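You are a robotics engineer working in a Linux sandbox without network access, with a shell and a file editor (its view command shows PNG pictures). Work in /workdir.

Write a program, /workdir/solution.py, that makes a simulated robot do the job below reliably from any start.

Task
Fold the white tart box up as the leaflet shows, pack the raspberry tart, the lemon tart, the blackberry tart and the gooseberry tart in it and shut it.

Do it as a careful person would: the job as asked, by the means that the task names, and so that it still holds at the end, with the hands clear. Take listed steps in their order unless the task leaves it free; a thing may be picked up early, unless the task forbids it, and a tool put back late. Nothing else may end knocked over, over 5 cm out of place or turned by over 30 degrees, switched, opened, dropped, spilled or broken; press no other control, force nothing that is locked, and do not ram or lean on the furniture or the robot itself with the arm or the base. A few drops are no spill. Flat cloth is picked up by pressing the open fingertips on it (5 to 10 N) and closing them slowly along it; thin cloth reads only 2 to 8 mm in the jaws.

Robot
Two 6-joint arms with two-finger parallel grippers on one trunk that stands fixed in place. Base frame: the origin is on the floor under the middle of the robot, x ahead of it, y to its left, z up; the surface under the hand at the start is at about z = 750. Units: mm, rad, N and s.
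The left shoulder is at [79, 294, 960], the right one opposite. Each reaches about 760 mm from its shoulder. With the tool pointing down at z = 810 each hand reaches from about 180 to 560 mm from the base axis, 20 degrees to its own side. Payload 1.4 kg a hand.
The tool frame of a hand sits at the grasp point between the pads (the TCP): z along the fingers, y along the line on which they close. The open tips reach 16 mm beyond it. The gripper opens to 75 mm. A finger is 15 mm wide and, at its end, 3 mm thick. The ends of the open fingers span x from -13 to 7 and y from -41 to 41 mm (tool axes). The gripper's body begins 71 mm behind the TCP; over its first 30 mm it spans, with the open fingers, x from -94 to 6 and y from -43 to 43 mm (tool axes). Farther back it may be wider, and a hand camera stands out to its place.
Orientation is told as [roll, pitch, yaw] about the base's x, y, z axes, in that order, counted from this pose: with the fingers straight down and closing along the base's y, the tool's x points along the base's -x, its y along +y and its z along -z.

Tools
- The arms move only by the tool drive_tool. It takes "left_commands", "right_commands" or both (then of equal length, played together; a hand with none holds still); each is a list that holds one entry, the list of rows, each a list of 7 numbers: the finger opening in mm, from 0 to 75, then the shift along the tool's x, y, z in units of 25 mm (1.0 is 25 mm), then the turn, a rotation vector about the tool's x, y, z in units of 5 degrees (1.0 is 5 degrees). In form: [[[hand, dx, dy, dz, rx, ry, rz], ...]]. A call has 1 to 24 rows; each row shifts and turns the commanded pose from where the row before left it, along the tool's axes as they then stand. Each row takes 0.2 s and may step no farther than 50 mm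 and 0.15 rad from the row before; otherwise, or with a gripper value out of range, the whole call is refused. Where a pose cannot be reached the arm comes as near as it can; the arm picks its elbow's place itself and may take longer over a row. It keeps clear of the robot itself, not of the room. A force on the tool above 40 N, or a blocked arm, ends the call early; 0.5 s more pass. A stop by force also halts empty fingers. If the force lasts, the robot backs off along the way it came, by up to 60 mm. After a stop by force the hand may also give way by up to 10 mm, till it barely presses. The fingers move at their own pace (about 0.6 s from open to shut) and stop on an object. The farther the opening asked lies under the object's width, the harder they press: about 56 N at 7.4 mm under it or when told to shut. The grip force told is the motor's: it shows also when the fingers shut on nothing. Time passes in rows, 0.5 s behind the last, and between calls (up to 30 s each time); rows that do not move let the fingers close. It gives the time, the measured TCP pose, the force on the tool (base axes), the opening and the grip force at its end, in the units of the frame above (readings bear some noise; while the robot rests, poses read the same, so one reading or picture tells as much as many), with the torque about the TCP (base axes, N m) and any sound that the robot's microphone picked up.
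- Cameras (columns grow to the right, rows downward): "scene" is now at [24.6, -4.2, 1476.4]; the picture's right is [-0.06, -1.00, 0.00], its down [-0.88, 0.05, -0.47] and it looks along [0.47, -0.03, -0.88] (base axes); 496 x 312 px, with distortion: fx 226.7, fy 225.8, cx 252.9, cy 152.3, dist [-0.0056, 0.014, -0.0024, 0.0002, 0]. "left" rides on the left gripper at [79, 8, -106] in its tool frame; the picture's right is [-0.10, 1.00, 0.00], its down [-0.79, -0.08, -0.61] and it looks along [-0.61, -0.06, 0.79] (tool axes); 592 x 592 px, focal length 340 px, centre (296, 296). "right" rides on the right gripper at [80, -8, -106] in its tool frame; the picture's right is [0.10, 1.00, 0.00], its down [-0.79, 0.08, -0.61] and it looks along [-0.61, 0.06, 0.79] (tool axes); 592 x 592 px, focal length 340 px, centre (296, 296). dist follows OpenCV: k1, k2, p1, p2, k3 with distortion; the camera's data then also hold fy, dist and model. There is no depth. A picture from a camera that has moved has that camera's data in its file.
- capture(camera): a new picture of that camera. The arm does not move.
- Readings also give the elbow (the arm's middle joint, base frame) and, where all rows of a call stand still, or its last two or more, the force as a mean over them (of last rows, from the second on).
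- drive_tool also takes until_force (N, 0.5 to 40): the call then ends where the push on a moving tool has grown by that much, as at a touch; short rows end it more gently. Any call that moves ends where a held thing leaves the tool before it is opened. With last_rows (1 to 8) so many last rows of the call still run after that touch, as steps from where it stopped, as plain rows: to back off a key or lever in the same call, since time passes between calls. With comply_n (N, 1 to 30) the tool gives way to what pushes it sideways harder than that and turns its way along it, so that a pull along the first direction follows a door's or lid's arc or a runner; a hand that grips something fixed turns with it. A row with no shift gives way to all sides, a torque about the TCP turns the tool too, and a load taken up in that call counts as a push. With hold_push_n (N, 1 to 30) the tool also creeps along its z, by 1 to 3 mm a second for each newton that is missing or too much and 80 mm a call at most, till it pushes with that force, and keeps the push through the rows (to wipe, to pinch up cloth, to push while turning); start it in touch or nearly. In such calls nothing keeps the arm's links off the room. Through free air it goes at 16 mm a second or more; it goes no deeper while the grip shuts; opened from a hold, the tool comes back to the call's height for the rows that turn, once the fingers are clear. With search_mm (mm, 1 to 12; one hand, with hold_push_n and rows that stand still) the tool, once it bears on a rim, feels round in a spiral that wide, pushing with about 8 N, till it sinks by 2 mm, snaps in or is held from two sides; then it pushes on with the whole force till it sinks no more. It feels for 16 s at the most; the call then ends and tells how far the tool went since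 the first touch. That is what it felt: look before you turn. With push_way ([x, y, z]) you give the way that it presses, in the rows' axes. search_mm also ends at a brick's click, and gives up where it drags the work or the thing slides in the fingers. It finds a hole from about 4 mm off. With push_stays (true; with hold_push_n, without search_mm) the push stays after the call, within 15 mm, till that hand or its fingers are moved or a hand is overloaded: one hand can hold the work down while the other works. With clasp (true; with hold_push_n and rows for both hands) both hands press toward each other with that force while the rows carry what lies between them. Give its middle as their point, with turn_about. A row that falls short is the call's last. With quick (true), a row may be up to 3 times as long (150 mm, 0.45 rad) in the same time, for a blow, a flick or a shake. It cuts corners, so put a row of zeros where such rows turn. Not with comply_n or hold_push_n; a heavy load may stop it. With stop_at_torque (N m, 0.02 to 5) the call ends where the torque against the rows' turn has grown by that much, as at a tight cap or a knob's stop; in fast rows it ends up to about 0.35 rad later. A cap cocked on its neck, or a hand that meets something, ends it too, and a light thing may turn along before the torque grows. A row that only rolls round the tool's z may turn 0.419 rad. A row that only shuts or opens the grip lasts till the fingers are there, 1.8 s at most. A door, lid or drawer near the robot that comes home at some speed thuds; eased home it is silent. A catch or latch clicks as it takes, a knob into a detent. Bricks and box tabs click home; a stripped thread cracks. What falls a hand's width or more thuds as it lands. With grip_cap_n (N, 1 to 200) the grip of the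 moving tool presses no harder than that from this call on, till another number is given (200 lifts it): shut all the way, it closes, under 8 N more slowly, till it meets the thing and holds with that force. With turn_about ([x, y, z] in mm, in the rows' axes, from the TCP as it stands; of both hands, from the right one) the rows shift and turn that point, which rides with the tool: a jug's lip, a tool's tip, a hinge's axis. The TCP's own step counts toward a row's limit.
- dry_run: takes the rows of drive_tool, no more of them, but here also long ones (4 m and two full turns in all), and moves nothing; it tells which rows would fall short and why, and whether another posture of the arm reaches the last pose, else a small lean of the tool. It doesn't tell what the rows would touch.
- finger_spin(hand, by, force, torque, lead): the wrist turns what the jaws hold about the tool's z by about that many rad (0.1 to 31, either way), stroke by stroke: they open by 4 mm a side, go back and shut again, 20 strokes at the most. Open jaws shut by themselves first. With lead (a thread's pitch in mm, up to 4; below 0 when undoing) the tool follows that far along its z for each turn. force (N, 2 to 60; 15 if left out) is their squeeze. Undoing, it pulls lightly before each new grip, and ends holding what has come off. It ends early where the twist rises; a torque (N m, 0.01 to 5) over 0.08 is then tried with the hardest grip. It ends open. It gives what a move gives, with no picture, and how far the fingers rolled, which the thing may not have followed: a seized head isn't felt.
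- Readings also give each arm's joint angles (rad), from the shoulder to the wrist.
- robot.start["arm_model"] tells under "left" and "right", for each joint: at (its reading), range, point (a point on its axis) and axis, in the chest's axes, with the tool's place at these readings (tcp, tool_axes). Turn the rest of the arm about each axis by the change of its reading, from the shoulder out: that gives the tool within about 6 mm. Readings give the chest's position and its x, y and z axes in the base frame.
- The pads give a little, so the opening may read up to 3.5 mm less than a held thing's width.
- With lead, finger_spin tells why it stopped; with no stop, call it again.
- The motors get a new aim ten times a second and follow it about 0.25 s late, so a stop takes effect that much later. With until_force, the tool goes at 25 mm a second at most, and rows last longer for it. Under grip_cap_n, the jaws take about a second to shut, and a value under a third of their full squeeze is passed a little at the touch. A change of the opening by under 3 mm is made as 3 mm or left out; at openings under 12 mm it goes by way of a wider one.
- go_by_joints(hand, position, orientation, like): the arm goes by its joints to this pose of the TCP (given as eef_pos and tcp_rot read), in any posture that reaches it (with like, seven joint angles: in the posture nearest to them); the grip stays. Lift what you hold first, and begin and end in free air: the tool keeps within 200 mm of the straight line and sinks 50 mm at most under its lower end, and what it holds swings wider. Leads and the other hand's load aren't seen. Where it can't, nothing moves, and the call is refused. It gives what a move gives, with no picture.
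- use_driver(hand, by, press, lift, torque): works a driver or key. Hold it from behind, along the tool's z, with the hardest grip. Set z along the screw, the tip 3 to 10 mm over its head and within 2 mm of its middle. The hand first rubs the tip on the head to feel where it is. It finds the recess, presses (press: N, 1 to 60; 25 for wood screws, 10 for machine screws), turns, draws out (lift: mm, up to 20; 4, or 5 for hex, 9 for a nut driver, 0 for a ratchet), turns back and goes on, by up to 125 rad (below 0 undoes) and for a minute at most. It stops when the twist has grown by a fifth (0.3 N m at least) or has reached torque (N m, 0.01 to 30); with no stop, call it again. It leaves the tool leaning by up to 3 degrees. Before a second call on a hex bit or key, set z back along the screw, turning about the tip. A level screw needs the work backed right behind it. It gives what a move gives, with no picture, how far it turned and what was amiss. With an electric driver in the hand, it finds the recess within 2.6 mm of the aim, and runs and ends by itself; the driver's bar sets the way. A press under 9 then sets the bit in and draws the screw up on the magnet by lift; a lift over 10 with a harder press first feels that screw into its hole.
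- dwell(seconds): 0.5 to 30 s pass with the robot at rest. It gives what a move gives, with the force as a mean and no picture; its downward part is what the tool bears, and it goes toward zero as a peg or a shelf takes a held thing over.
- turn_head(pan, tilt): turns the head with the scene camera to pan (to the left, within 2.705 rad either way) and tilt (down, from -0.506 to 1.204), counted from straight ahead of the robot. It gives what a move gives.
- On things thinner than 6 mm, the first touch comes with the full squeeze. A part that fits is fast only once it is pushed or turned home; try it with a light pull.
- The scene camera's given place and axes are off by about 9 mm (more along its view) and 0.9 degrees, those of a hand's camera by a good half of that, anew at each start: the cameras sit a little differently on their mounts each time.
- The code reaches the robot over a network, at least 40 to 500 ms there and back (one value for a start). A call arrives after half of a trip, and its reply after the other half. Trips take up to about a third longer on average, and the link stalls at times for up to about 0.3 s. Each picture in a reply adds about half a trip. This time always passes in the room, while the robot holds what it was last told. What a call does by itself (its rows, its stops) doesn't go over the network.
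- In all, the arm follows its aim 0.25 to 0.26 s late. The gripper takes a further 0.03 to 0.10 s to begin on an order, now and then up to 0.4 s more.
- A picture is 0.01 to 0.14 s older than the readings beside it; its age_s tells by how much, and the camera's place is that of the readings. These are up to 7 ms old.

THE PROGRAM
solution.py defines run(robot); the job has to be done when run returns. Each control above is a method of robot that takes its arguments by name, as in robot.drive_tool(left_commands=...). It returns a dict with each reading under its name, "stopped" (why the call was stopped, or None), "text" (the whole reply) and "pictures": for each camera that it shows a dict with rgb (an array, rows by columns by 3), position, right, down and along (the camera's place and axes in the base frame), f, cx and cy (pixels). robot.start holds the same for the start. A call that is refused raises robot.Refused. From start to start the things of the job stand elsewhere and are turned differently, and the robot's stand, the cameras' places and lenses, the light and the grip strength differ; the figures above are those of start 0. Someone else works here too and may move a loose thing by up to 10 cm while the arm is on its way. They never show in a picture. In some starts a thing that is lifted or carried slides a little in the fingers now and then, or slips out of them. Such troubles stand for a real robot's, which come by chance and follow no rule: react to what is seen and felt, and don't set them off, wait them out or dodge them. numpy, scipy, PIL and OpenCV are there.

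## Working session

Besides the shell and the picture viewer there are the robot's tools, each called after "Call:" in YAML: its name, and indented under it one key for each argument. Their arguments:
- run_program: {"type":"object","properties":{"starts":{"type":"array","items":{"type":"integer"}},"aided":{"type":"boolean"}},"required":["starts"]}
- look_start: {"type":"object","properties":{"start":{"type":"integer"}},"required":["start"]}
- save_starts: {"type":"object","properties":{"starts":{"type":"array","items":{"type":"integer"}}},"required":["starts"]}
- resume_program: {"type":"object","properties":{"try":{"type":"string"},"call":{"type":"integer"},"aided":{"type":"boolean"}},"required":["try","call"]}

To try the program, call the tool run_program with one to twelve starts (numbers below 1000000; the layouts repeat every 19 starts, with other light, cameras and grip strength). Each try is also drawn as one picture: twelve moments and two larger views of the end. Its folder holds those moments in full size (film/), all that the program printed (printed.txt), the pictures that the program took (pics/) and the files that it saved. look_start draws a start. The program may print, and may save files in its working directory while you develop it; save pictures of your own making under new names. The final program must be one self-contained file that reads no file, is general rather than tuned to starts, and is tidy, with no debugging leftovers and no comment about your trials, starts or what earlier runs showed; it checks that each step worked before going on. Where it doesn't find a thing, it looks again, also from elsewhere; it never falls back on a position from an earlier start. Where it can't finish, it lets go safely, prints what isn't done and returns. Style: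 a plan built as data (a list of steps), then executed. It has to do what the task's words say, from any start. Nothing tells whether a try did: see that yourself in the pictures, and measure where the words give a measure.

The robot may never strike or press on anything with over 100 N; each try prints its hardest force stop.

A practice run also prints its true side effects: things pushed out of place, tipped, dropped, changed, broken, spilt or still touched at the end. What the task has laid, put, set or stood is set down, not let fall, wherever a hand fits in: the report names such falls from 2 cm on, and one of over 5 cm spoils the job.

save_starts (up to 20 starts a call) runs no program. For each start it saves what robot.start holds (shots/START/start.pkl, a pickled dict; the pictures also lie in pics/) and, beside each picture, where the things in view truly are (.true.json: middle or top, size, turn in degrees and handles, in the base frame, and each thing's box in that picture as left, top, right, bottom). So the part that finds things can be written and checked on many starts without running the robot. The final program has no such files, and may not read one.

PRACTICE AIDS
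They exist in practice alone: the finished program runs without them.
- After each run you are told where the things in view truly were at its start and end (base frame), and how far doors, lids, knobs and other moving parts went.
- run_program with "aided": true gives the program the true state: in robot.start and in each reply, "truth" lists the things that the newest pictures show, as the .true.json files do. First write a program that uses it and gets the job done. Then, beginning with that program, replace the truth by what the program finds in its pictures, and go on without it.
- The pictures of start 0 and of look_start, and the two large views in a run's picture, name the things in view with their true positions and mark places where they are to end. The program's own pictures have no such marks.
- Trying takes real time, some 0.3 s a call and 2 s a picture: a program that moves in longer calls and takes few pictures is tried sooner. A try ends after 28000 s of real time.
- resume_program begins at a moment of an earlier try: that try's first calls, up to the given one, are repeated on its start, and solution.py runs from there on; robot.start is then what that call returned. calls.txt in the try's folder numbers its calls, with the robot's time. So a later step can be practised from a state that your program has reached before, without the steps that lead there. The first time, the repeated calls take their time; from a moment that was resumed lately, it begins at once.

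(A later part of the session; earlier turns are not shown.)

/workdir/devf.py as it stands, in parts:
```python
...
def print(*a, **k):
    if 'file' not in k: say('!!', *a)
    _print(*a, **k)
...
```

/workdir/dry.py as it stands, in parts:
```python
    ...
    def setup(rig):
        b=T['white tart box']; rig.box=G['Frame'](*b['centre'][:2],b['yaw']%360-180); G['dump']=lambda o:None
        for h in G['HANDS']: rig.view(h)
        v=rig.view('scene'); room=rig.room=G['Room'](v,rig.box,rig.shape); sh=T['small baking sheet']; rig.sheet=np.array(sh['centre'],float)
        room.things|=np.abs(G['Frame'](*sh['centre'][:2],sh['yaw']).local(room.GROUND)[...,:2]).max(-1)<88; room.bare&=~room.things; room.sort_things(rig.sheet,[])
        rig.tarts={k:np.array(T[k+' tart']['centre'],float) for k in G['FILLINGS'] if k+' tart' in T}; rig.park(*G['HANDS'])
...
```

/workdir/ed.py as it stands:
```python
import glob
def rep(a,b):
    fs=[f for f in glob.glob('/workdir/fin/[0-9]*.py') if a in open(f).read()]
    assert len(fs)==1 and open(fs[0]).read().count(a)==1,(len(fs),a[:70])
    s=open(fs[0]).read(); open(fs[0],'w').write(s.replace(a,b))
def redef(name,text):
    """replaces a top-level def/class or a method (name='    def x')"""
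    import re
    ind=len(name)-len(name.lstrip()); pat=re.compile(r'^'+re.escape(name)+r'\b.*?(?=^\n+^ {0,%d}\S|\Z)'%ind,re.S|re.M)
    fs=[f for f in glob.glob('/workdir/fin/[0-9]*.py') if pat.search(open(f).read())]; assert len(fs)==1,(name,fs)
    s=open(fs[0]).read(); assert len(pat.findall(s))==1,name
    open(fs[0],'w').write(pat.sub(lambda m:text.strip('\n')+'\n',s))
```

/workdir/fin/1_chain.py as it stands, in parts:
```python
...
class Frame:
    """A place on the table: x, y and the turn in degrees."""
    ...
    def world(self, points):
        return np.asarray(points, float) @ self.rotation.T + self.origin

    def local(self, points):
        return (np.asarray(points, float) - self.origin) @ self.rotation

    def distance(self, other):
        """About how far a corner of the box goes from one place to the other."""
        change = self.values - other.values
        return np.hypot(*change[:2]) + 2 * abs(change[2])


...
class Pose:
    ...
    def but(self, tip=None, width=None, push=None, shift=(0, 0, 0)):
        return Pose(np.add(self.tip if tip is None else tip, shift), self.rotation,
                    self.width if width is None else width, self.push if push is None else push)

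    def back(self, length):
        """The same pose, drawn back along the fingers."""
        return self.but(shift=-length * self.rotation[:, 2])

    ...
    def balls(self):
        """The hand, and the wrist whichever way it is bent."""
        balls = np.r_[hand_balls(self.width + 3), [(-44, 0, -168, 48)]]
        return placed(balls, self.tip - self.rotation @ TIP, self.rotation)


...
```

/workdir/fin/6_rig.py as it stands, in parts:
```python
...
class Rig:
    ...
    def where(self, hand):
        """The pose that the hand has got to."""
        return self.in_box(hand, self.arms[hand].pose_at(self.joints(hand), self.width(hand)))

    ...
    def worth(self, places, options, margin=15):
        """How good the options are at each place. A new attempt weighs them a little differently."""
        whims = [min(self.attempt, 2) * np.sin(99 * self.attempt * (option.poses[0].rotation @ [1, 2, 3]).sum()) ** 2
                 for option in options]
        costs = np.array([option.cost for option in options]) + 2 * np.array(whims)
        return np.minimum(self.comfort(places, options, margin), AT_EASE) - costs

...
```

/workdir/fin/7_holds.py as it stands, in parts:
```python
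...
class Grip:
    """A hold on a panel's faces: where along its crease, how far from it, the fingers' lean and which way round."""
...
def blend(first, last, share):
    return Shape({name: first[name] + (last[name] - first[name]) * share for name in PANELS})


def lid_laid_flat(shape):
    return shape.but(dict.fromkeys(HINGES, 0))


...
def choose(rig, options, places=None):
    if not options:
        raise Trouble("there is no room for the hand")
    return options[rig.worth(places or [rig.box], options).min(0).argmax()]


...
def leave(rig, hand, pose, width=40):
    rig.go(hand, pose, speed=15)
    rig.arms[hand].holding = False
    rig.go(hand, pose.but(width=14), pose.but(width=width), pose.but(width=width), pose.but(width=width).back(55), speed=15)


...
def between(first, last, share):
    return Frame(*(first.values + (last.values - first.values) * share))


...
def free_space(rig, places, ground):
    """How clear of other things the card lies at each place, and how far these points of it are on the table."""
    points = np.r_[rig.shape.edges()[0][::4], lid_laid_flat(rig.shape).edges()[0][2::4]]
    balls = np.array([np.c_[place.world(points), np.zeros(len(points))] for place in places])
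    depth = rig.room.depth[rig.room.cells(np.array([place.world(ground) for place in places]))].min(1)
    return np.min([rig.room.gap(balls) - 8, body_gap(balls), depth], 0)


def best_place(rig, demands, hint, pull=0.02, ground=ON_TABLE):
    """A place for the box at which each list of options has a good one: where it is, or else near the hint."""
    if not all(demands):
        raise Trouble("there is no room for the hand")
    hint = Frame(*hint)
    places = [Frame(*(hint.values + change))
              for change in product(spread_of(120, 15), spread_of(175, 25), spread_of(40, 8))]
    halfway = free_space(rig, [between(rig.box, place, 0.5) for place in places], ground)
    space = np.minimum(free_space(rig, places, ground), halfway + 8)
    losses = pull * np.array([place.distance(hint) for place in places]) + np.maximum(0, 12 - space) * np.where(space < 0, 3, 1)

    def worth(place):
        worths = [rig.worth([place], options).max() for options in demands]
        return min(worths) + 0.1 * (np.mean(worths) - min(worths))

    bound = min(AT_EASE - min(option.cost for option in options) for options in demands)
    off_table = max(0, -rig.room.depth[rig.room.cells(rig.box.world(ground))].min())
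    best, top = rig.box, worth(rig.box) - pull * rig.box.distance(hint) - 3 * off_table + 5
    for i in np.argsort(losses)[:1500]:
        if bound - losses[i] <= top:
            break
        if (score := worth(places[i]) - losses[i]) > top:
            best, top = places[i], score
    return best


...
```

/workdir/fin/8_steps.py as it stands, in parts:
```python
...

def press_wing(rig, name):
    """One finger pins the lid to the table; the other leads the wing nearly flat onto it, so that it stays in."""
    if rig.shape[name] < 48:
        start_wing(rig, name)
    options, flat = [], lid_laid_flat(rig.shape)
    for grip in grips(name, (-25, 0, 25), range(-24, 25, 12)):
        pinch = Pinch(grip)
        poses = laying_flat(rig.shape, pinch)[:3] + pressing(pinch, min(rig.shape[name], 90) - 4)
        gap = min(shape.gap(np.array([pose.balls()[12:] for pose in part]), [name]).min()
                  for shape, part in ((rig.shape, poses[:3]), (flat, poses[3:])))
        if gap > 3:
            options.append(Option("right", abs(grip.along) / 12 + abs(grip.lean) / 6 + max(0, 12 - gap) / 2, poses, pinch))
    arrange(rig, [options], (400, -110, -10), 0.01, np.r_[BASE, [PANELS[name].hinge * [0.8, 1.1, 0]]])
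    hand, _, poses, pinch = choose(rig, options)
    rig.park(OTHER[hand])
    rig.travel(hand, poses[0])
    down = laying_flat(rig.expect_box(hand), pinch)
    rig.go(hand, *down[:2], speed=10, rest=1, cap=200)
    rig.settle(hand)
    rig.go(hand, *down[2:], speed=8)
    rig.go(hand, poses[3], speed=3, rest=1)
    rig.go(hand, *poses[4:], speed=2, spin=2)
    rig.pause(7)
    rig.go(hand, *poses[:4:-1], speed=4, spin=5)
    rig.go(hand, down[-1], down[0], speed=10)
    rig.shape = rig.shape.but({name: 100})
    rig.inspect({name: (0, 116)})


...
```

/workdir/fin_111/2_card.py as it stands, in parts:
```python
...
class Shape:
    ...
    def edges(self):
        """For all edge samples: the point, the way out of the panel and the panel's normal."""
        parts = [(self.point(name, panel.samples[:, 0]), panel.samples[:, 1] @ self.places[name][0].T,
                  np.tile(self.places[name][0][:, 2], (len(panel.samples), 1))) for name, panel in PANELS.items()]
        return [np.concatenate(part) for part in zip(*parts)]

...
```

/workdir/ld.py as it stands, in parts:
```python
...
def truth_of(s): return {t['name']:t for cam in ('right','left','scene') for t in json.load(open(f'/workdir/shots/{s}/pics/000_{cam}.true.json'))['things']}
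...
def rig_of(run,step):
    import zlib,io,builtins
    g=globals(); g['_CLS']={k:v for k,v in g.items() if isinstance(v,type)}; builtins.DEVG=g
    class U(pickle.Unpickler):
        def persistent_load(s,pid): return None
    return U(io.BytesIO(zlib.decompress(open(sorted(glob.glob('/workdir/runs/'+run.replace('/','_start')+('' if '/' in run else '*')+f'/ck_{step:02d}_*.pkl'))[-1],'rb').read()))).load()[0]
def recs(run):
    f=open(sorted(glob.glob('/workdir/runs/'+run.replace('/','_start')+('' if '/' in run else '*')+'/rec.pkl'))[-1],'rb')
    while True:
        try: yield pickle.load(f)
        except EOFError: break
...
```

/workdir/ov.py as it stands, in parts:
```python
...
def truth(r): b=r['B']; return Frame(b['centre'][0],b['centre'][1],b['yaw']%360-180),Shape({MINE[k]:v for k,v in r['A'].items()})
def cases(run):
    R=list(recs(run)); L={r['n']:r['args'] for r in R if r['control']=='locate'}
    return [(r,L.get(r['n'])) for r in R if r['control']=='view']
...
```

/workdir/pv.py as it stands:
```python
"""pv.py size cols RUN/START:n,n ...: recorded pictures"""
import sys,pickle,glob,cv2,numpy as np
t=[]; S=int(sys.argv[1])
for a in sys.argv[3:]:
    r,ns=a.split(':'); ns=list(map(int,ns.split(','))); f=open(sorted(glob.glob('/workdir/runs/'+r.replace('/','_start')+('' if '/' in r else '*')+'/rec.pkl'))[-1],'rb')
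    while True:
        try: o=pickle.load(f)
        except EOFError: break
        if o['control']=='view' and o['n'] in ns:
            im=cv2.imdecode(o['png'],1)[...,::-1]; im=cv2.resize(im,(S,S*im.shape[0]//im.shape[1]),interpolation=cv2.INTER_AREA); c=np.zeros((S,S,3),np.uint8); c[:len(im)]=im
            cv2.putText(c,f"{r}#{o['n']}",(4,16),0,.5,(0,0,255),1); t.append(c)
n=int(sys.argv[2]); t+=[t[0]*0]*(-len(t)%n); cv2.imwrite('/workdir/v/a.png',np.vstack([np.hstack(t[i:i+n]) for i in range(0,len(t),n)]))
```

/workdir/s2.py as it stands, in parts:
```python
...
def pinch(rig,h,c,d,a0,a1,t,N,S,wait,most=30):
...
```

View /workdir/v/a.png

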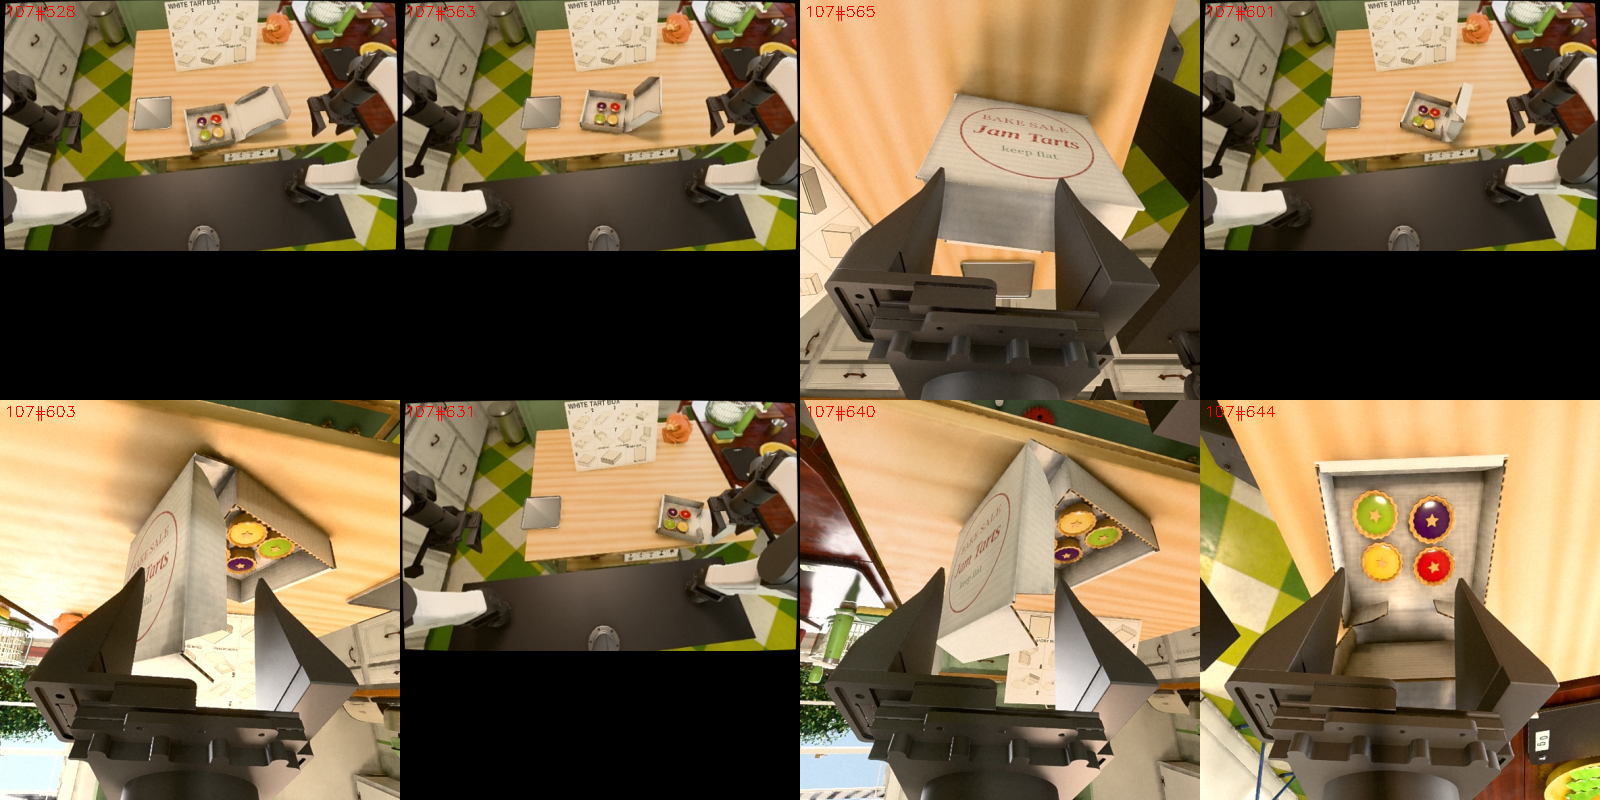

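```bash
cd /workdir; sed -i "s#^def cases(run):#def recs(run):\n    f=open(sorted(glob.glob('/workdir/runs/'+run.replace('/','_start')+('' if '/' in run else '*')+'/rec.pkl'))[-1],'rb')\n    while True:\n        try: yield pickle.load(f)\n        except EOFError: break\ndef cases(run):#" ov.py; python3 ov.py 111/1 118,119 400 full; cp v/a.png v/b1.png; python3 ov.py 111/0 321,325,327 400 full; python3 -c "
import cv2,numpy as np
a,c=[cv2.imread('v/'+f+'.png') for f in ('b1','a')]
a=np.hstack([a,np.zeros((400,1200-a.shape[1],3),np.uint8)]); cv2.imwrite('v/a.png',np.vstack([a,c]))"; ./N 111/0 296 320 | ./C;  ./N 111/5 300 318 | ./C
```

```text
118 Trouble('the box is not where it should be')
321 Trouble('the box is not where it should be')
327 Trouble('the box is not where it should be')
#296 r g[-74,-215,97] e[2,-2,0] w74 G0 F[-1,1,1] B[497,-122,-54] BW34 FWg66 NW66
#297 r g[-74,-215,97] e[0,3,0] w74 G0 F[1,-4,1]
#298 r g[-74,-215,97] e[1,-2,0] w74 G0 F[-1,4,-2]
#299 r g[-74,-240,3] e[1,-4,0] w74 G0 F[-2,1,6] B[485,-130,-54]z800 BW32
#300 r g[-74,-240,3] e[1,-2,0] w74 G0 F[-3,4,19]
#302 r g[-46,-240,5] e[-4,-1,1] w17 G0 F[0,3,16] NW170
#303 dwell
#304 r g[-71,-240,10] e[-4,-1,1] w69 G0 F[-2,5,20] NW102
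#305 r g[-74,-215,147] e[0,0,-1] w74 G0 F[1,0,-2] B[497,-121,-54] BW33
#306 r g[-41,-159,204] e[-1,-2,-1] w74 G0 F[-1,1,-1]
= #307 hand r45 share0.92 len1176 moved[0,0,-1] err[-7,-7,-1] cam[0,0,0] NW=101/102
== 11 press the far wing in #307 t834
* best_place [490,-128,-55]->[490,-128,-55] hint(400, -110, -10) worth[20] space6
* choose right comfort24 cost0 far wing al0 lean0 f1
#308 r g[74,-216,144] e[0,-3,-1] w74 G0 F[-1,0,2]
= #309 hand r25 share0.91 len936 moved[-2,3,1] err[-8,-5,0] cam[0,0,0]
#310 r g[74,-217,93] e[2,-3,2] w74 G0 F[-1,-1,2]
#311 r g[74,-217,93] e[3,1,1] w74 G0 F[-2,-4,0]
#312 r g[74,-217,93] e[1,0,1] w74 G0 F[3,4,0]
#313 r g[74,-240,3] e[-1,-2,2] w74 G0 F[0,0,3] B[486,-130,-54]z798 BW32
#314 r g[74,-240,3] e[-1,0,1] w74 G0 F[1,-1,20] B[485,-130,-54]z800
#316 r g[46,-240,5] e[2,0,2] w19 G0 F[0,-1,18] B[486,-130,-54]z800 FWg168
#317 dwell
#318 r g[71,-240,10] e[1,1,3] w69 G0 F[2,-1,15]
#319 r g[74,-217,143] e[-3,2,1] w73 G0 F[1,1,-3] B[486,-130,-54]z799
#320 r g[-4,-134,202] e[3,-2,-1] w73 G0 F[-1,-7,-3]
#300 r g[89,-197,100] e[1,0,1] w2 G55 F[-4,-2,-1] B[486,-81,-42]z755 BW35 FWg64 LID2 NW61
#301 r g[100,-220,149] e[2,2,0] w30 G0 F[0,1,-2] B[484,-81,-43]
#302 r g[85,-131,207] e[0,2,1] w75 G0 F[-2,-7,-2]
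= #303 hand r45 share0.99 len1440 moved[-4,0,1] err[-17,-10,-1] cam[0,0,3] FWg=65/64
== 10 press the near wing in #303 t808
* best_place [467,-91,-44]->[467,-91,-44] hint(400, -110, -10) worth[18] space22
* choose right comfort37 cost2 near wing al0 lean12 f-1
#304 r g[-74,-208,156] e[0,-1,1] w75 G0 F[1,5,1]
= #305 hand r25 share0.93 len692 moved[1,-2,0] err[-17,-12,-1] cam[0,0,-2]
#306 r g[-74,-209,105] e[0,0,1] w75 G0 F[0,0,2]
#307 r g[-74,-240,3] e[0,-2,2] w74 G0 F[-1,0,5] B[474,-92,-43]z800 BW32
#308 r g[-74,-240,3] e[1,-1,1] w74 G0 F[-4,1,20]
#310 r g[-46,-240,5] e[-7,0,2] w19 G0 F[1,3,15] NW167
#311 dwell NW168
#312 r g[-72,-240,9] e[-5,0,2] w71 G0 F[-2,4,18]
#313 r g[-74,-209,155] e[1,1,0] w74 G0 F[1,1,-3]
#314 r g[-41,-156,208] e[0,0,-1] w74 G0 F[0,0,-1]
? #315 locate failed r45
#316 r g[-85,-130,208] e[0,-1,1] w74 G0 F[1,-5,-2]
= #317 hand r45 share0.74 len764 moved[2,-17,-7] err[-4,-17,-8] cam[0,0,0] BW=39/32 NW=100/100
== 11 press the far wing in #317 t852
* best_place [470,-109,-51]->[470,-109,-51] hint(400, -110, -10) worth[18] space9
* choose right comfort35 cost2 far wing al0 lean-12 f1
#318 r g[74,-205,160] e[-1,1,1] w74 G0 F[-3,-4,-1]
```

View /workdir/v/a.png

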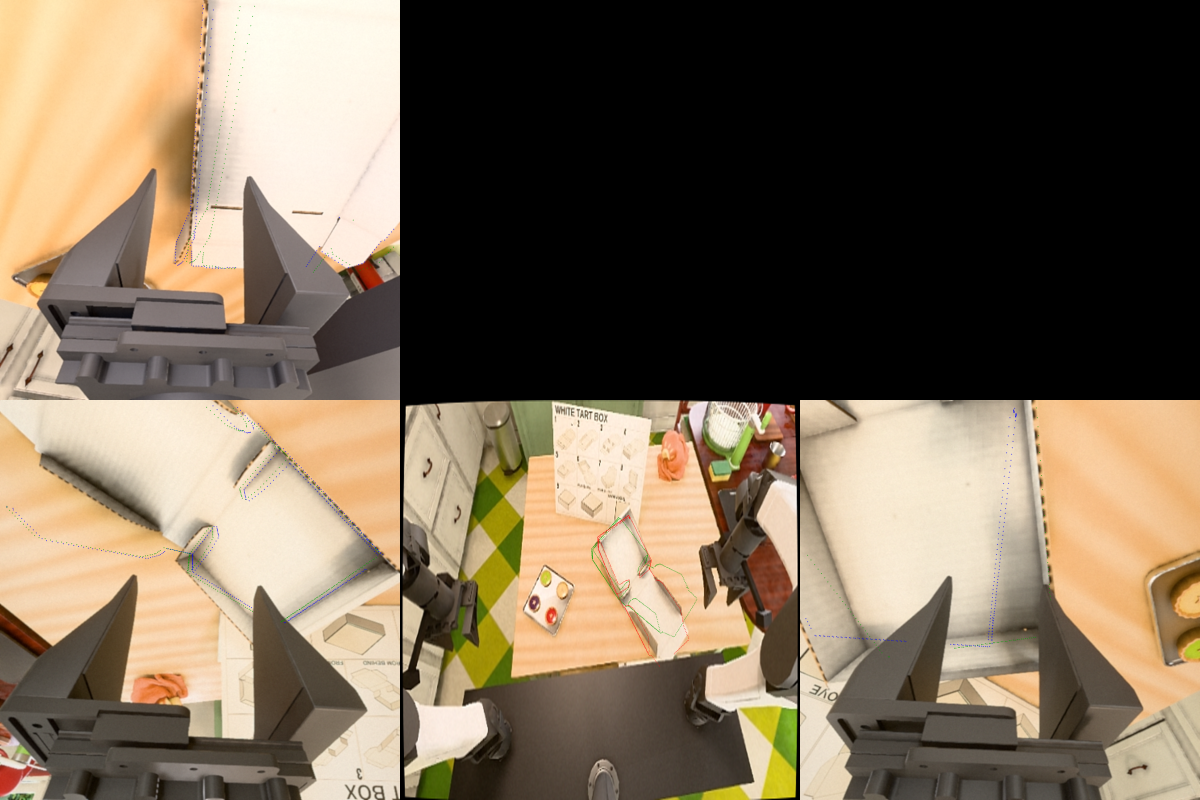

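```bash
cd /workdir; python3 - <<'E'
from ed import *
rep('''def press_wing(rig, name):''','''def rock_back(rig, hand, pinch):
    """Raises the lid by its wing. With the lid flat the box has rocked onto its back wall, and it may stay so."""
    name, options = pinch.grip.name, []
    standing = rig.shape.but({name: 92})
    stages = [blend(lid_laid_flat(standing), standing, share) for share in np.linspace(0, 1, 5)]
    for lean in range(-36, 37, 6):
        poses = [Grip(name, pinch.grip.along, 10, lean, pinch.grip.flip).on(stage) for stage in stages]
        if stages[0].gap(poses[0].but(width=40).balls()[12:], [name]) > 5:
            options.append(Option(hand, abs(lean - pinch.grip.lean) / 6, poses + [poses[-1].back(55)]))
    poses = choose(rig, options).poses
    rig.go(hand, poses[0].but(width=40), speed=8, spin=5)
    rig.go(hand, poses[0].but(width=20), poses[0], rest=3)
    rig.go(hand, *poses[1:-1], speed=8, spin=4)
    leave(rig, hand, poses[-2])


def press_wing(rig, name):''')
rep('''    rig.go(hand, *poses[:4:-1], speed=4, spin=5)
    rig.go(hand, down[-1], down[0], speed=10)
''','''    rig.go(hand, *poses[:4:-1], down[-1], speed=4, spin=5)
    rock_back(rig, hand, pinch)
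''')
E
cat > t_sheet.py <<'E'
from ld import *
last={}
for o in recs(sys.argv[1]):
    if o['control']=='view':
        for k,t in o['T'].items():
            c=np.array(t['centre'])
            if k in last and np.linalg.norm(c-last[k])>2 and k=='small': print(o['n'],k,last[k],c,t['yaw'])
            last[k]=c
E
python3 t_sheet.py 111/1; ./N 111/1 112 148 | ./C
```

```text
166 small [429. 101. 755.] [437. 129. 755.] 70.0
#112 r g[-89,0,37] e[-1,-1,1] w2 G56 F[-4,2,0] B[368,-252,34] FBe-17 FFe-16
#113 dwell
#114 r g[-114,0,74] e[1,-4,-1] w49 G0 F[0,0,-2] B[376,-246,33] NS47
#115 r g[-88,26,162] e[-1,-2,0] w75 G0 F[0,-1,-2]
= #116 hand r45 share0.95 len1288 moved[7,4,-1] err[18,12,2] cam[0,0,-2] NS=49/47
* best_place [394,-234,35]->[435,-190,-36] hint(360, -215, -20) worth[19] space19
* choose right comfort36 cost0 far side al0 lean0 f1
#117 r g[85,0,83] e[-2,-3,1] w56 G0 F[-5,1,1]
? #118 locate failed r25
!! stand the other side up: the box is not where it should be
#119 r g[83,-3,84] e[0,-2,0] w70 G0 F[2,0,-1]
#120 r g[83,-3,154] e[-1,-2,-1] w70 G0 F[0,0,-2]
#122 r g[-230,-42,180] e[2,-4,0] w75 G0 F[3,-2,2]
= #123 scene r140 share0.99 len1388 moved[0,0,0] err[17,13,2] cam[0,0,0] NS=49/47
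#124 r g[-88,26,162] e[-1,-4,0] w75 G0 F[-3,1,0]
= #125 hand r20 share0.94 len1224 moved[1,0,0] err[18,12,2] cam[0,0,-2] NS=49/47
* best_place [394,-234,35]->[450,-165,-44] hint(360, -215, -20) worth[19] space11
* choose right comfort35 cost0 far side al0 lean0 f1
#126 r g[85,0,83] e[-1,-2,0] w56 G0 F[-5,2,0]
= #127 hand r25 share0.93 len420 moved[-6,-1,-1] err[12,11,1] cam[0,0,1]
#128 r g[85,0,28] e[-2,-1,0] w56 G0 F[-1,-1,1]
#129 r g[86,0,28] e[1,-1,0] w2 G57 F[-5,0,1] B[372,-246,32]
#131 r g[108,-62,28] e[-3,0,2] w2 G57 F[-7,4,-1] B[431,-179,-45]
#132 r g[85,0,28] e[-1,-2,0] w2 G57 F[6,6,0] B[430,-179,-46]
#133 r g[83,0,83] e[1,-1,-1] w40 G0 F[0,0,-2]
#134 r g[-51,0,162] e[1,-3,0] w75 G0 F[3,6,1]
= #135 hand r45 share0.96 len876 moved[-5,-1,1] err[15,13,3] cam[0,0,-1]
#136 r g[-112,-39,72] e[0,-6,-2] w56 G0 F[1,4,-2]
= #137 hand r25 share0.87 len524 moved[0,2,0] err[15,15,3] cam[0,0,0]
#138 r g[-112,-20,20] e[1,-3,-1] w56 G0 F[0,-4,0]
#139 r g[-86,-20,30] e[2,0,2] w2 G15 F[-2,-4,0] B[431,-179,-46]
#140 r g[-86,-20,30] e[3,0,2] w2 G57 F[-2,-4,2] B[432,-179,-45]
#141 r g[-83,-16,30] e[2,0,1] w2 G57 F[-4,-5,5] B[436,-177,-46]
* take_side_to right comfort22 cost1 near side al-20 lean-20 f-1
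#142 r g[-62,-20,16] e[3,1,4] w3 G57 F[-1,0,16] B[436,-179,-46] NBe-10 NFe-10 NS144
#143 dwell B[435,-179,-46] NBe-32 NFe-32 NS149
#144 r g[-87,-20,29] e[-2,-1,1] w2 G58 F[1,2,6] B[432,-176,-45] NBe-15 NFe-15
#145 r g[-87,-20,29] e[-2,-1,1] w2 G57 F[0,-2,4]
#146 r g[-89,-39,81] e[4,0,0] w40 G0 F[-1,2,-3]
#147 r g[-88,26,162] e[0,0,1] w75 G0 F[-3,-6,-1]
= #148 hand r45 share1.00 len1196 moved[-1,1,1] err[17,12,2] cam[0,0,0] NS=87/88
== 4 turn the four ears in #148 t370
* best_place [449,-164,-43]->[405,-185,16] hint(390, -260, 0) worth[20,17,20,20,20] space27
* choose right comfort51 cost0 near side al0 lean0 f-1
```

```bash
cd /workdir; ./N 111/1 162 167 | ./C; python3 pv.py 400 3 111/1:157,166,168; python3 - <<'E'
from ld import *
rig=rig_of('111/1',4); print(rig.sheet,rig.tarts)
for o in recs('111/1'):
    if o['control']=='drive_tool' and 158<=o['n']<=166: print(o['n'],np.round(o['r']['left_eef_pos']),np.round(o['r']['left_contact_force']),o['r']['left_width'])
E
```

```text
#162 l g[-55,178,4] e[0,0,0] w0 G39 F[0,2,4] B[385,-201,14] FBe-17 FFe-16 NBe-15 NFe-15
!! turn the four ears in: the left arm is in the robot's own way
#163 l g[-55,178,4] e[15,-17,16] w59 G0 F[1,4,10]
#164 l g[-71,194,68] e[1,-2,0] w60 G0 F[1,0,-3] B[381,-197,15]
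#165 l g[0,612,180] e[2,0,2] w75 G0 F[1,-1,-3]
= #166 scene r140 share0.99 len1752 moved[-3,4,0] err[17,13,1] cam[0,0,0] NFe=-15/-15 FFe=-16/-16 NBe=-15/-15 FBe=-16/-17
#167 r g[-86,-49,155] e[-1,-2,-1] w75 G0 F[-6,0,-1]
[446.8 123.8 750. ] {'raspberry': array([456. ,  57. , 771.5]), 'lemon': array([486. , 132. , 771.5]), 'blackberry': array([378. ,  90. , 771.5]), 'gooseberry': array([411. , 165. , 771.5])}
158 [237. 393. 945.] [-1.  0.  0.] 75.0
159 [278. -41. 809.] [-0.  1.  2.] 0.0
160 [278. -40. 785.] [0. 0. 3.] 0.0
161 [278. -40. 770.] [-1.  2. 10.] 0.0
163 [296. -52. 787.] [ 0.  4. 10.] 59.5
164 [260. -31. 836.] [ 1.  0. -3.] 60.0
165 [242. 393. 946.] [ 1. -1. -3.] 75.0
```

View /workdir/v/a.png

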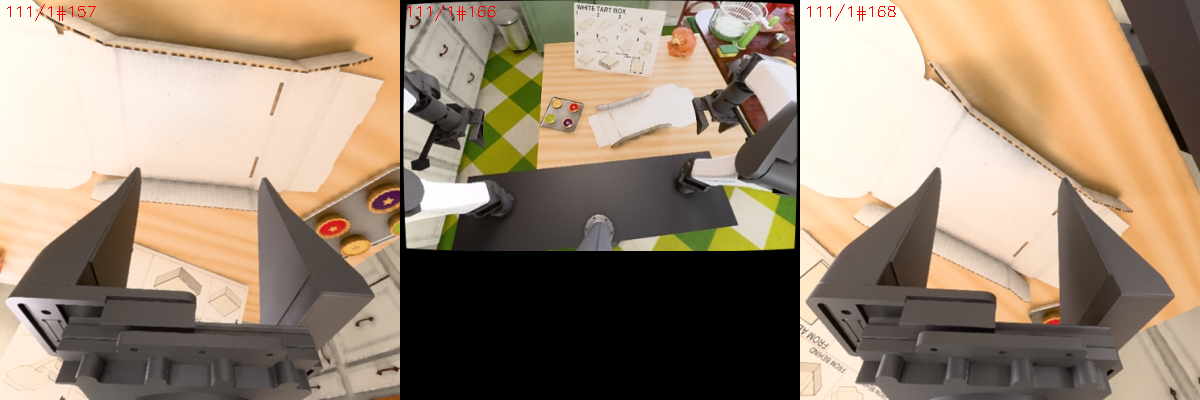

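```bash
cd /workdir; python3 - <<'E'
from ld import *
rig=rig_of('111/1',4)
for a,b in (((394,-234,35),(450,-165,-44)),((449,-164,-43),(405,-185,16))):
    a,b=Frame(*a),Frame(*b); print(free_space(rig,[between(a,b,s) for s in np.linspace(0,1,11)],ON_TABLE))
sheet=Frame(429,101,truth_of(1)['small baking sheet']['yaw']); print(truth_of(1)['small baking sheet'])
pts=rig.shape.edges()[0]
for a,b in (((372,-246,32),(431,-179,-45)),((433,-176,-45),(384,-198,14))):
    a,b=Frame(*a),Frame(*b); print([round((np.abs(sheet.local(between(a,b,s).world(pts))[:,:2]).max(1)-85).min()) for s in np.linspace(0,1,11)])
for o in recs('111/1'):
    if o['control']=='view' and o['n']>120: print(o['n'],o['T']['small']['centre'],end=' ')
E
```

```text
[17.  14.4 21.2 27.   3.2  3.2 -8.  -8.  -3.  12.  11.4]
[14.1  7.   2.   3.2  2.  -3.  -8.  17.5 22.  25.5 27. ]
{'name': 'small baking sheet', 'centre': [429.0, 101.0, 755.0], 'size': [170.0, 170.0, 10.0], 'yaw': 65.0, 'tilt': 0, 'foot_top_z': [750.0, 760.0], 'box': [135, 159, 189, 205]}
[81, 58, 39, 23, 11, 9, 9, -1, -14, -11, -4]
[-8, -9, -25, -22, -13, -7, -6, -9, -10, -5, 5]
123 [429.0, 101.0, 755.0] 125 [429.0, 101.0, 755.0] 127 [429.0, 101.0, 755.0] 135 [429.0, 101.0, 755.0] 137 [429.0, 101.0, 755.0] 148 [429.0, 101.0, 755.0] 150 [429.0, 101.0, 755.0] 157 [429.0, 101.0, 755.0] 166 [437.0, 129.0, 755.0] 168 [437.0, 129.0, 755.0] 177 [437.0, 129.0, 755.0] 179 [437.0, 129.0, 755.0] 
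```

```bash
cd /workdir; python3 - <<'E'
from ed import *
rep('''    halfway = free_space(rig, [between(rig.box, place, 0.5) for place in places], ground)
    space = np.minimum(free_space(rig, places, ground), halfway + 8)
    losses = pull * np.array([place.distance(hint) for place in places]) + np.maximum(0, 12 - space) * np.where(space < 0, 3, 1)
''','''    space = free_space(rig, places, ground)
    losses = pull * np.array([place.distance(hint) for place in places]) + np.interp(space, (-100, 0, 12), (336, 12, 0))
''')
rep('''    bound = min(AT_EASE - min''','''    def scraping(place):
        on_the_way = free_space(rig, [between(rig.box, place, share) for share in np.linspace(0, 1, 9)], ground)
        return 3 * max(0, min(on_the_way[0], on_the_way[-1], 6) - on_the_way.min())

    bound = min(AT_EASE - min''')
rep('''        if (score := worth(places[i]) - losses[i]) > top:
            best, top = places[i], score
''','''        if (score := worth(places[i]) - losses[i]) > top and (score := score - scraping(places[i])) > top:
            best, top = places[i], score
''')
E
for s in 0 5; do echo "--- $s"; n=$(grep "^== 19" runs/111_start$s/log.txt | grep -o "#[0-9]*" | tr -d '#'); ./N 111/$s $n 999 | ./C; done; ls runs/111_start[05]/ck_19*
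```

```text
--- 0
== 19 shut the lid #453 t1179 B[431,-125,-8] BW35 FL53 NW102
* choose left comfort88 cost6 at[0,65,100]
* beside right comfort21 cost0 at[-20,2,102] gap41
* beside left comfort7 cost0 at[0,96,34] gap108
* beside right comfort73 cost0 at[0,-97,38] gap47
#454 r g[-152,-287,180] e[-4,-3,4] w74 G0 F[1,0,2]
#455 l g[0,111,64] e[-1,0,-2] w49 G0 F[-6,1,2]
= #456 hand r25 share0.99 len496 moved[-1,6,0] err[-7,-11,-2] cam[0,0,2]
#457 l g[0,96,34] e[0,0,-1] w49 G0 F[-6,2,1] B[430,-129,-9]
#458 r g[-32,-307,105] e[-1,0,4] w0 G43 F[-1,0,2] B[430,-129,-8]
#460 r g[-12,-64,200] e[0,-4,0] w0 G44 F[1,-1,-3] LID10
#461 r g[-15,-24,168] e[0,-3,1] w0 G43 F[-1,-1,3] LID29
#462 r g[-17,-6,129] e[1,-3,4] w0 G43 F[0,-1,4] LID47
#463 r g[-20,2,102] e[1,-2,5] w0 G43 F[-3,-4,2] B[430,-129,-9] BW90 LID60
#464 l g[0,141,54] e[2,0,-1] w49 G0 F[5,0,-2]
#465 l g[0,57,162] e[-2,0,-2] w60 G0 F[-2,3,0]
= #466 hand r15 share0.85 len240 moved[-1,2,0] err[-7,-5,-1] cam[0,0,0]
#467 l g[0,57,162] e[0,1,-3] w60 G0 F[5,-4,-1]
#468 l g[0,57,162] e[0,0,1] w60 G0 F[4,-2,-1]
#469 l g[0,63,112] e[-2,0,0] w60 G0 F[0,-1,3] FL64 LID70
#470 r g[-20,-28,132] e[4,-3,5] w0 G43 F[0,1,-3]
#471 r g[0,-132,68] e[0,-3,2] w49 G0 F[-4,0,0] BW89
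#472 r g[0,-97,38] e[-1,-5,1] w49 G0 F[-2,-2,2] BW90 FL65
#473 l g[0,56,97] e[-2,-3,3] w60 G1 F[-1,3,4] BW88 FL92 LID73
= #474 hand r10 share0.97 len744 moved[4,-6,0] err[-3,-11,-1] cam[-1,2,4] FW=82/90
#475 l g[0,50,95] e[-4,-4,2] w60 G1 F[-7,7,2] B[432,-131,-10] BW86 FL120 LID77
#476 l g[0,50,95] e[-4,-2,0] w60 G1 F[4,-1,-1] FL117 LID78
#477 l g[0,50,95] e[-4,-2,0] w60 G1 F[5,-1,0]
#479 l g[0,60,54] e[4,-13,13] w64 G20 F[-7,8,14] B[439,-138,-11] BW87 FL99 LID86
#480 r g[0,-132,68] e[1,-4,1] w49 G0 F[1,1,-3] B[441,-142,-10]
#481 l g[0,65,100] e[0,2,-2] w60 G0 F[7,-6,-2] B[437,-135,-10] FL91
#482 l g[-284,500,180] e[-1,-3,-1] w74 G0 F[3,1,1]
#483 r g[-151,-289,180] e[0,-2,4] w74 G0 F[3,-1,0]
#485 r g[-45,-87,179] e[1,-1,0] w74 G0 F[-4,-3,-1]
= #486 hand r45 share0.97 len1636 moved[-6,-3,1] err[-8,-13,-1] cam[0,0,1] BW=88/87 LID=86/86
* see_lid [88,86,92]
* choose left comfort82 cost6 at[0,65,100]
!#487 left hand out of reach, approached as far as the arm can: row 22 (row 22: the arm would meet the other arm; short by 9.0 mm and 0.017 
#488 l g[-1,69,95] e[0,0,0] w0 G36 F[-1,1,0]
!! shut the lid: the left arm is in the robot's own way
#489 l g[-1,69,95] e[0,0,0] w60 G0 F[2,-1,1]
#490 l g[-23,69,159] e[-6,12,-6] w60 G0 F[-4,7,-11]
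#491 r g[-42,-77,181] e[1,1,2] w74 G0 F[-5,-3,1]
!#492 right hand out of reach, approached as far as the arm can: row 8 (row 8: the arm would meet the other arm; short by 8.0 mm and 0.0 rad
#493 r g[-47,-81,242] e[0,0,0] w74 G0 F[0,0,0]
#494 l g[-297,501,180] e[0,1,2] w74 G0 F[3,0,1]
#495 r g[-148,-285,180] e[-1,1,-1] w74 G0 F[4,1,0]
#497 r g[-45,-87,179] e[1,1,-1] w74 G0 F[-4,-2,-2]
= #498 hand r45 share0.97 len1592 moved[-5,-2,1] err[-9,-12,-1] cam[0,0,1] BW=88/87 LID=86/86
!! The box is folded, packed and shut.
#499 r g[-147,-286,180] e[-2,-4,1] w74 G0 F[3,-1,1]
== end #499 t1300
--- 5
== 19 shut the lid #478 t1249 B[396,-19,2] BW34 FL53 LID2
* choose left comfort46 cost0 at[0,65,100]
* beside right comfort13 cost0 at[-20,2,102] gap42
* beside left comfort22 cost3 at[0,96,34] gap106
* beside right comfort87 cost0 at[0,-97,38] gap49
#479 l g[0,111,64] e[-4,3,-4] w49 G0 F[0,0,2]
= #480 hand r25 share1.00 len492 moved[5,-4,0] err[-13,-21,-2] cam[0,0,1] FW=83/90 FWg=112/99
#481 l g[0,96,34] e[1,0,-3] w49 G0 F[-3,2,3] B[397,-31,2]
#483 r g[-32,-309,101] e[-2,2,1] w0 G38 F[-1,-1,3]
#485 r g[-12,-64,200] e[1,0,1] w0 G38 F[-3,-3,-1] B[397,-32,2] LID13
#486 r g[-15,-24,168] e[0,1,1] w0 G38 F[-3,-4,1] LID33
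#487 r g[-17,-6,129] e[0,1,3] w0 G38 F[0,-1,4] BW90 LID51
#488 r g[-20,2,102] e[1,2,4] w0 G38 F[-3,-4,4] B[396,-32,2] LID64
#489 l g[0,141,54] e[3,0,-3] w49 G0 F[1,-1,-4]
#490 l g[0,57,161] e[-1,-1,-1] w59 G0 F[-5,3,0]
= #491 hand r15 share0.99 len436 moved[-1,-5,-1] err[-13,-13,-3] cam[0,1,3] FWg=111/99
#492 l g[0,57,161] e[2,-1,-1] w59 G0 F[-6,4,0]
#493 l g[0,57,161] e[0,0,-3] w59 G0 F[7,-2,1]
#494 l g[0,57,161] e[-1,0,0] w59 G0 F[7,-1,0]
#495 l g[0,62,111] e[-2,1,1] w59 G0 F[-4,2,2] BW88 FL55 LID75
#496 r g[-20,-28,132] e[4,2,4] w0 G38 F[3,2,-3]
#497 r g[0,-132,68] e[0,2,1] w50 G0 F[-5,-1,1]
#498 r g[0,-97,38] e[0,-1,1] w50 G0 F[-4,-4,2] FL56 LID74
#499 l g[0,56,97] e[-3,2,1] w59 G2 F[0,5,3] BW86 FL80 LID80
= #500 hand r10 share0.98 len796 moved[-6,-3,1] err[-19,-16,-2] cam[1,1,1] FW=81/90 BW=97/86 LID=69/80 FWg=112/99 FL=90/80
#501 l g[0,50,95] e[3,4,-2] w60 G3 F[7,6,1] FL105
#502 l g[0,50,95] e[3,3,-2] w60 G2 F[0,8,0] FL112
#503 l g[0,50,95] e[3,0,2] w60 G3 F[-3,10,1] FL118 LID78
#505 l g[0,60,54] e[1,-3,7] w59 G0 F[-1,3,3] B[396,-33,2] BW87 FL90 LID89
#506 r g[0,-132,68] e[0,1,1] w50 G0 F[3,1,-2]
#507 l g[0,65,100] e[-1,-4,3] w59 G0 F[3,-4,-2]
#508 l g[-144,449,180] e[1,-4,-2] w74 G0 F[4,1,1]
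#509 r g[-149,-351,180] e[2,-1,2] w75 G0 F[3,-1,1]
#512 l g[-153,27,208] e[1,0,-2] w74 G0 F[-2,4,-2]
= #513 hand r45 share0.99 len1440 moved[-9,-2,1] err[-22,-15,-1] cam[0,0,-4] BW=97/87 LID=80/89 FWg=112/98
* see_lid [97,80,95]
!! The box is folded, packed and shut.
#515 l g[-140,449,180] e[1,-2,-2] w74 G0 F[4,1,1]
== end #515 t1344
runs/111_start0/ck_19_453.pkl
runs/111_start5/ck_19_478.pkl
```

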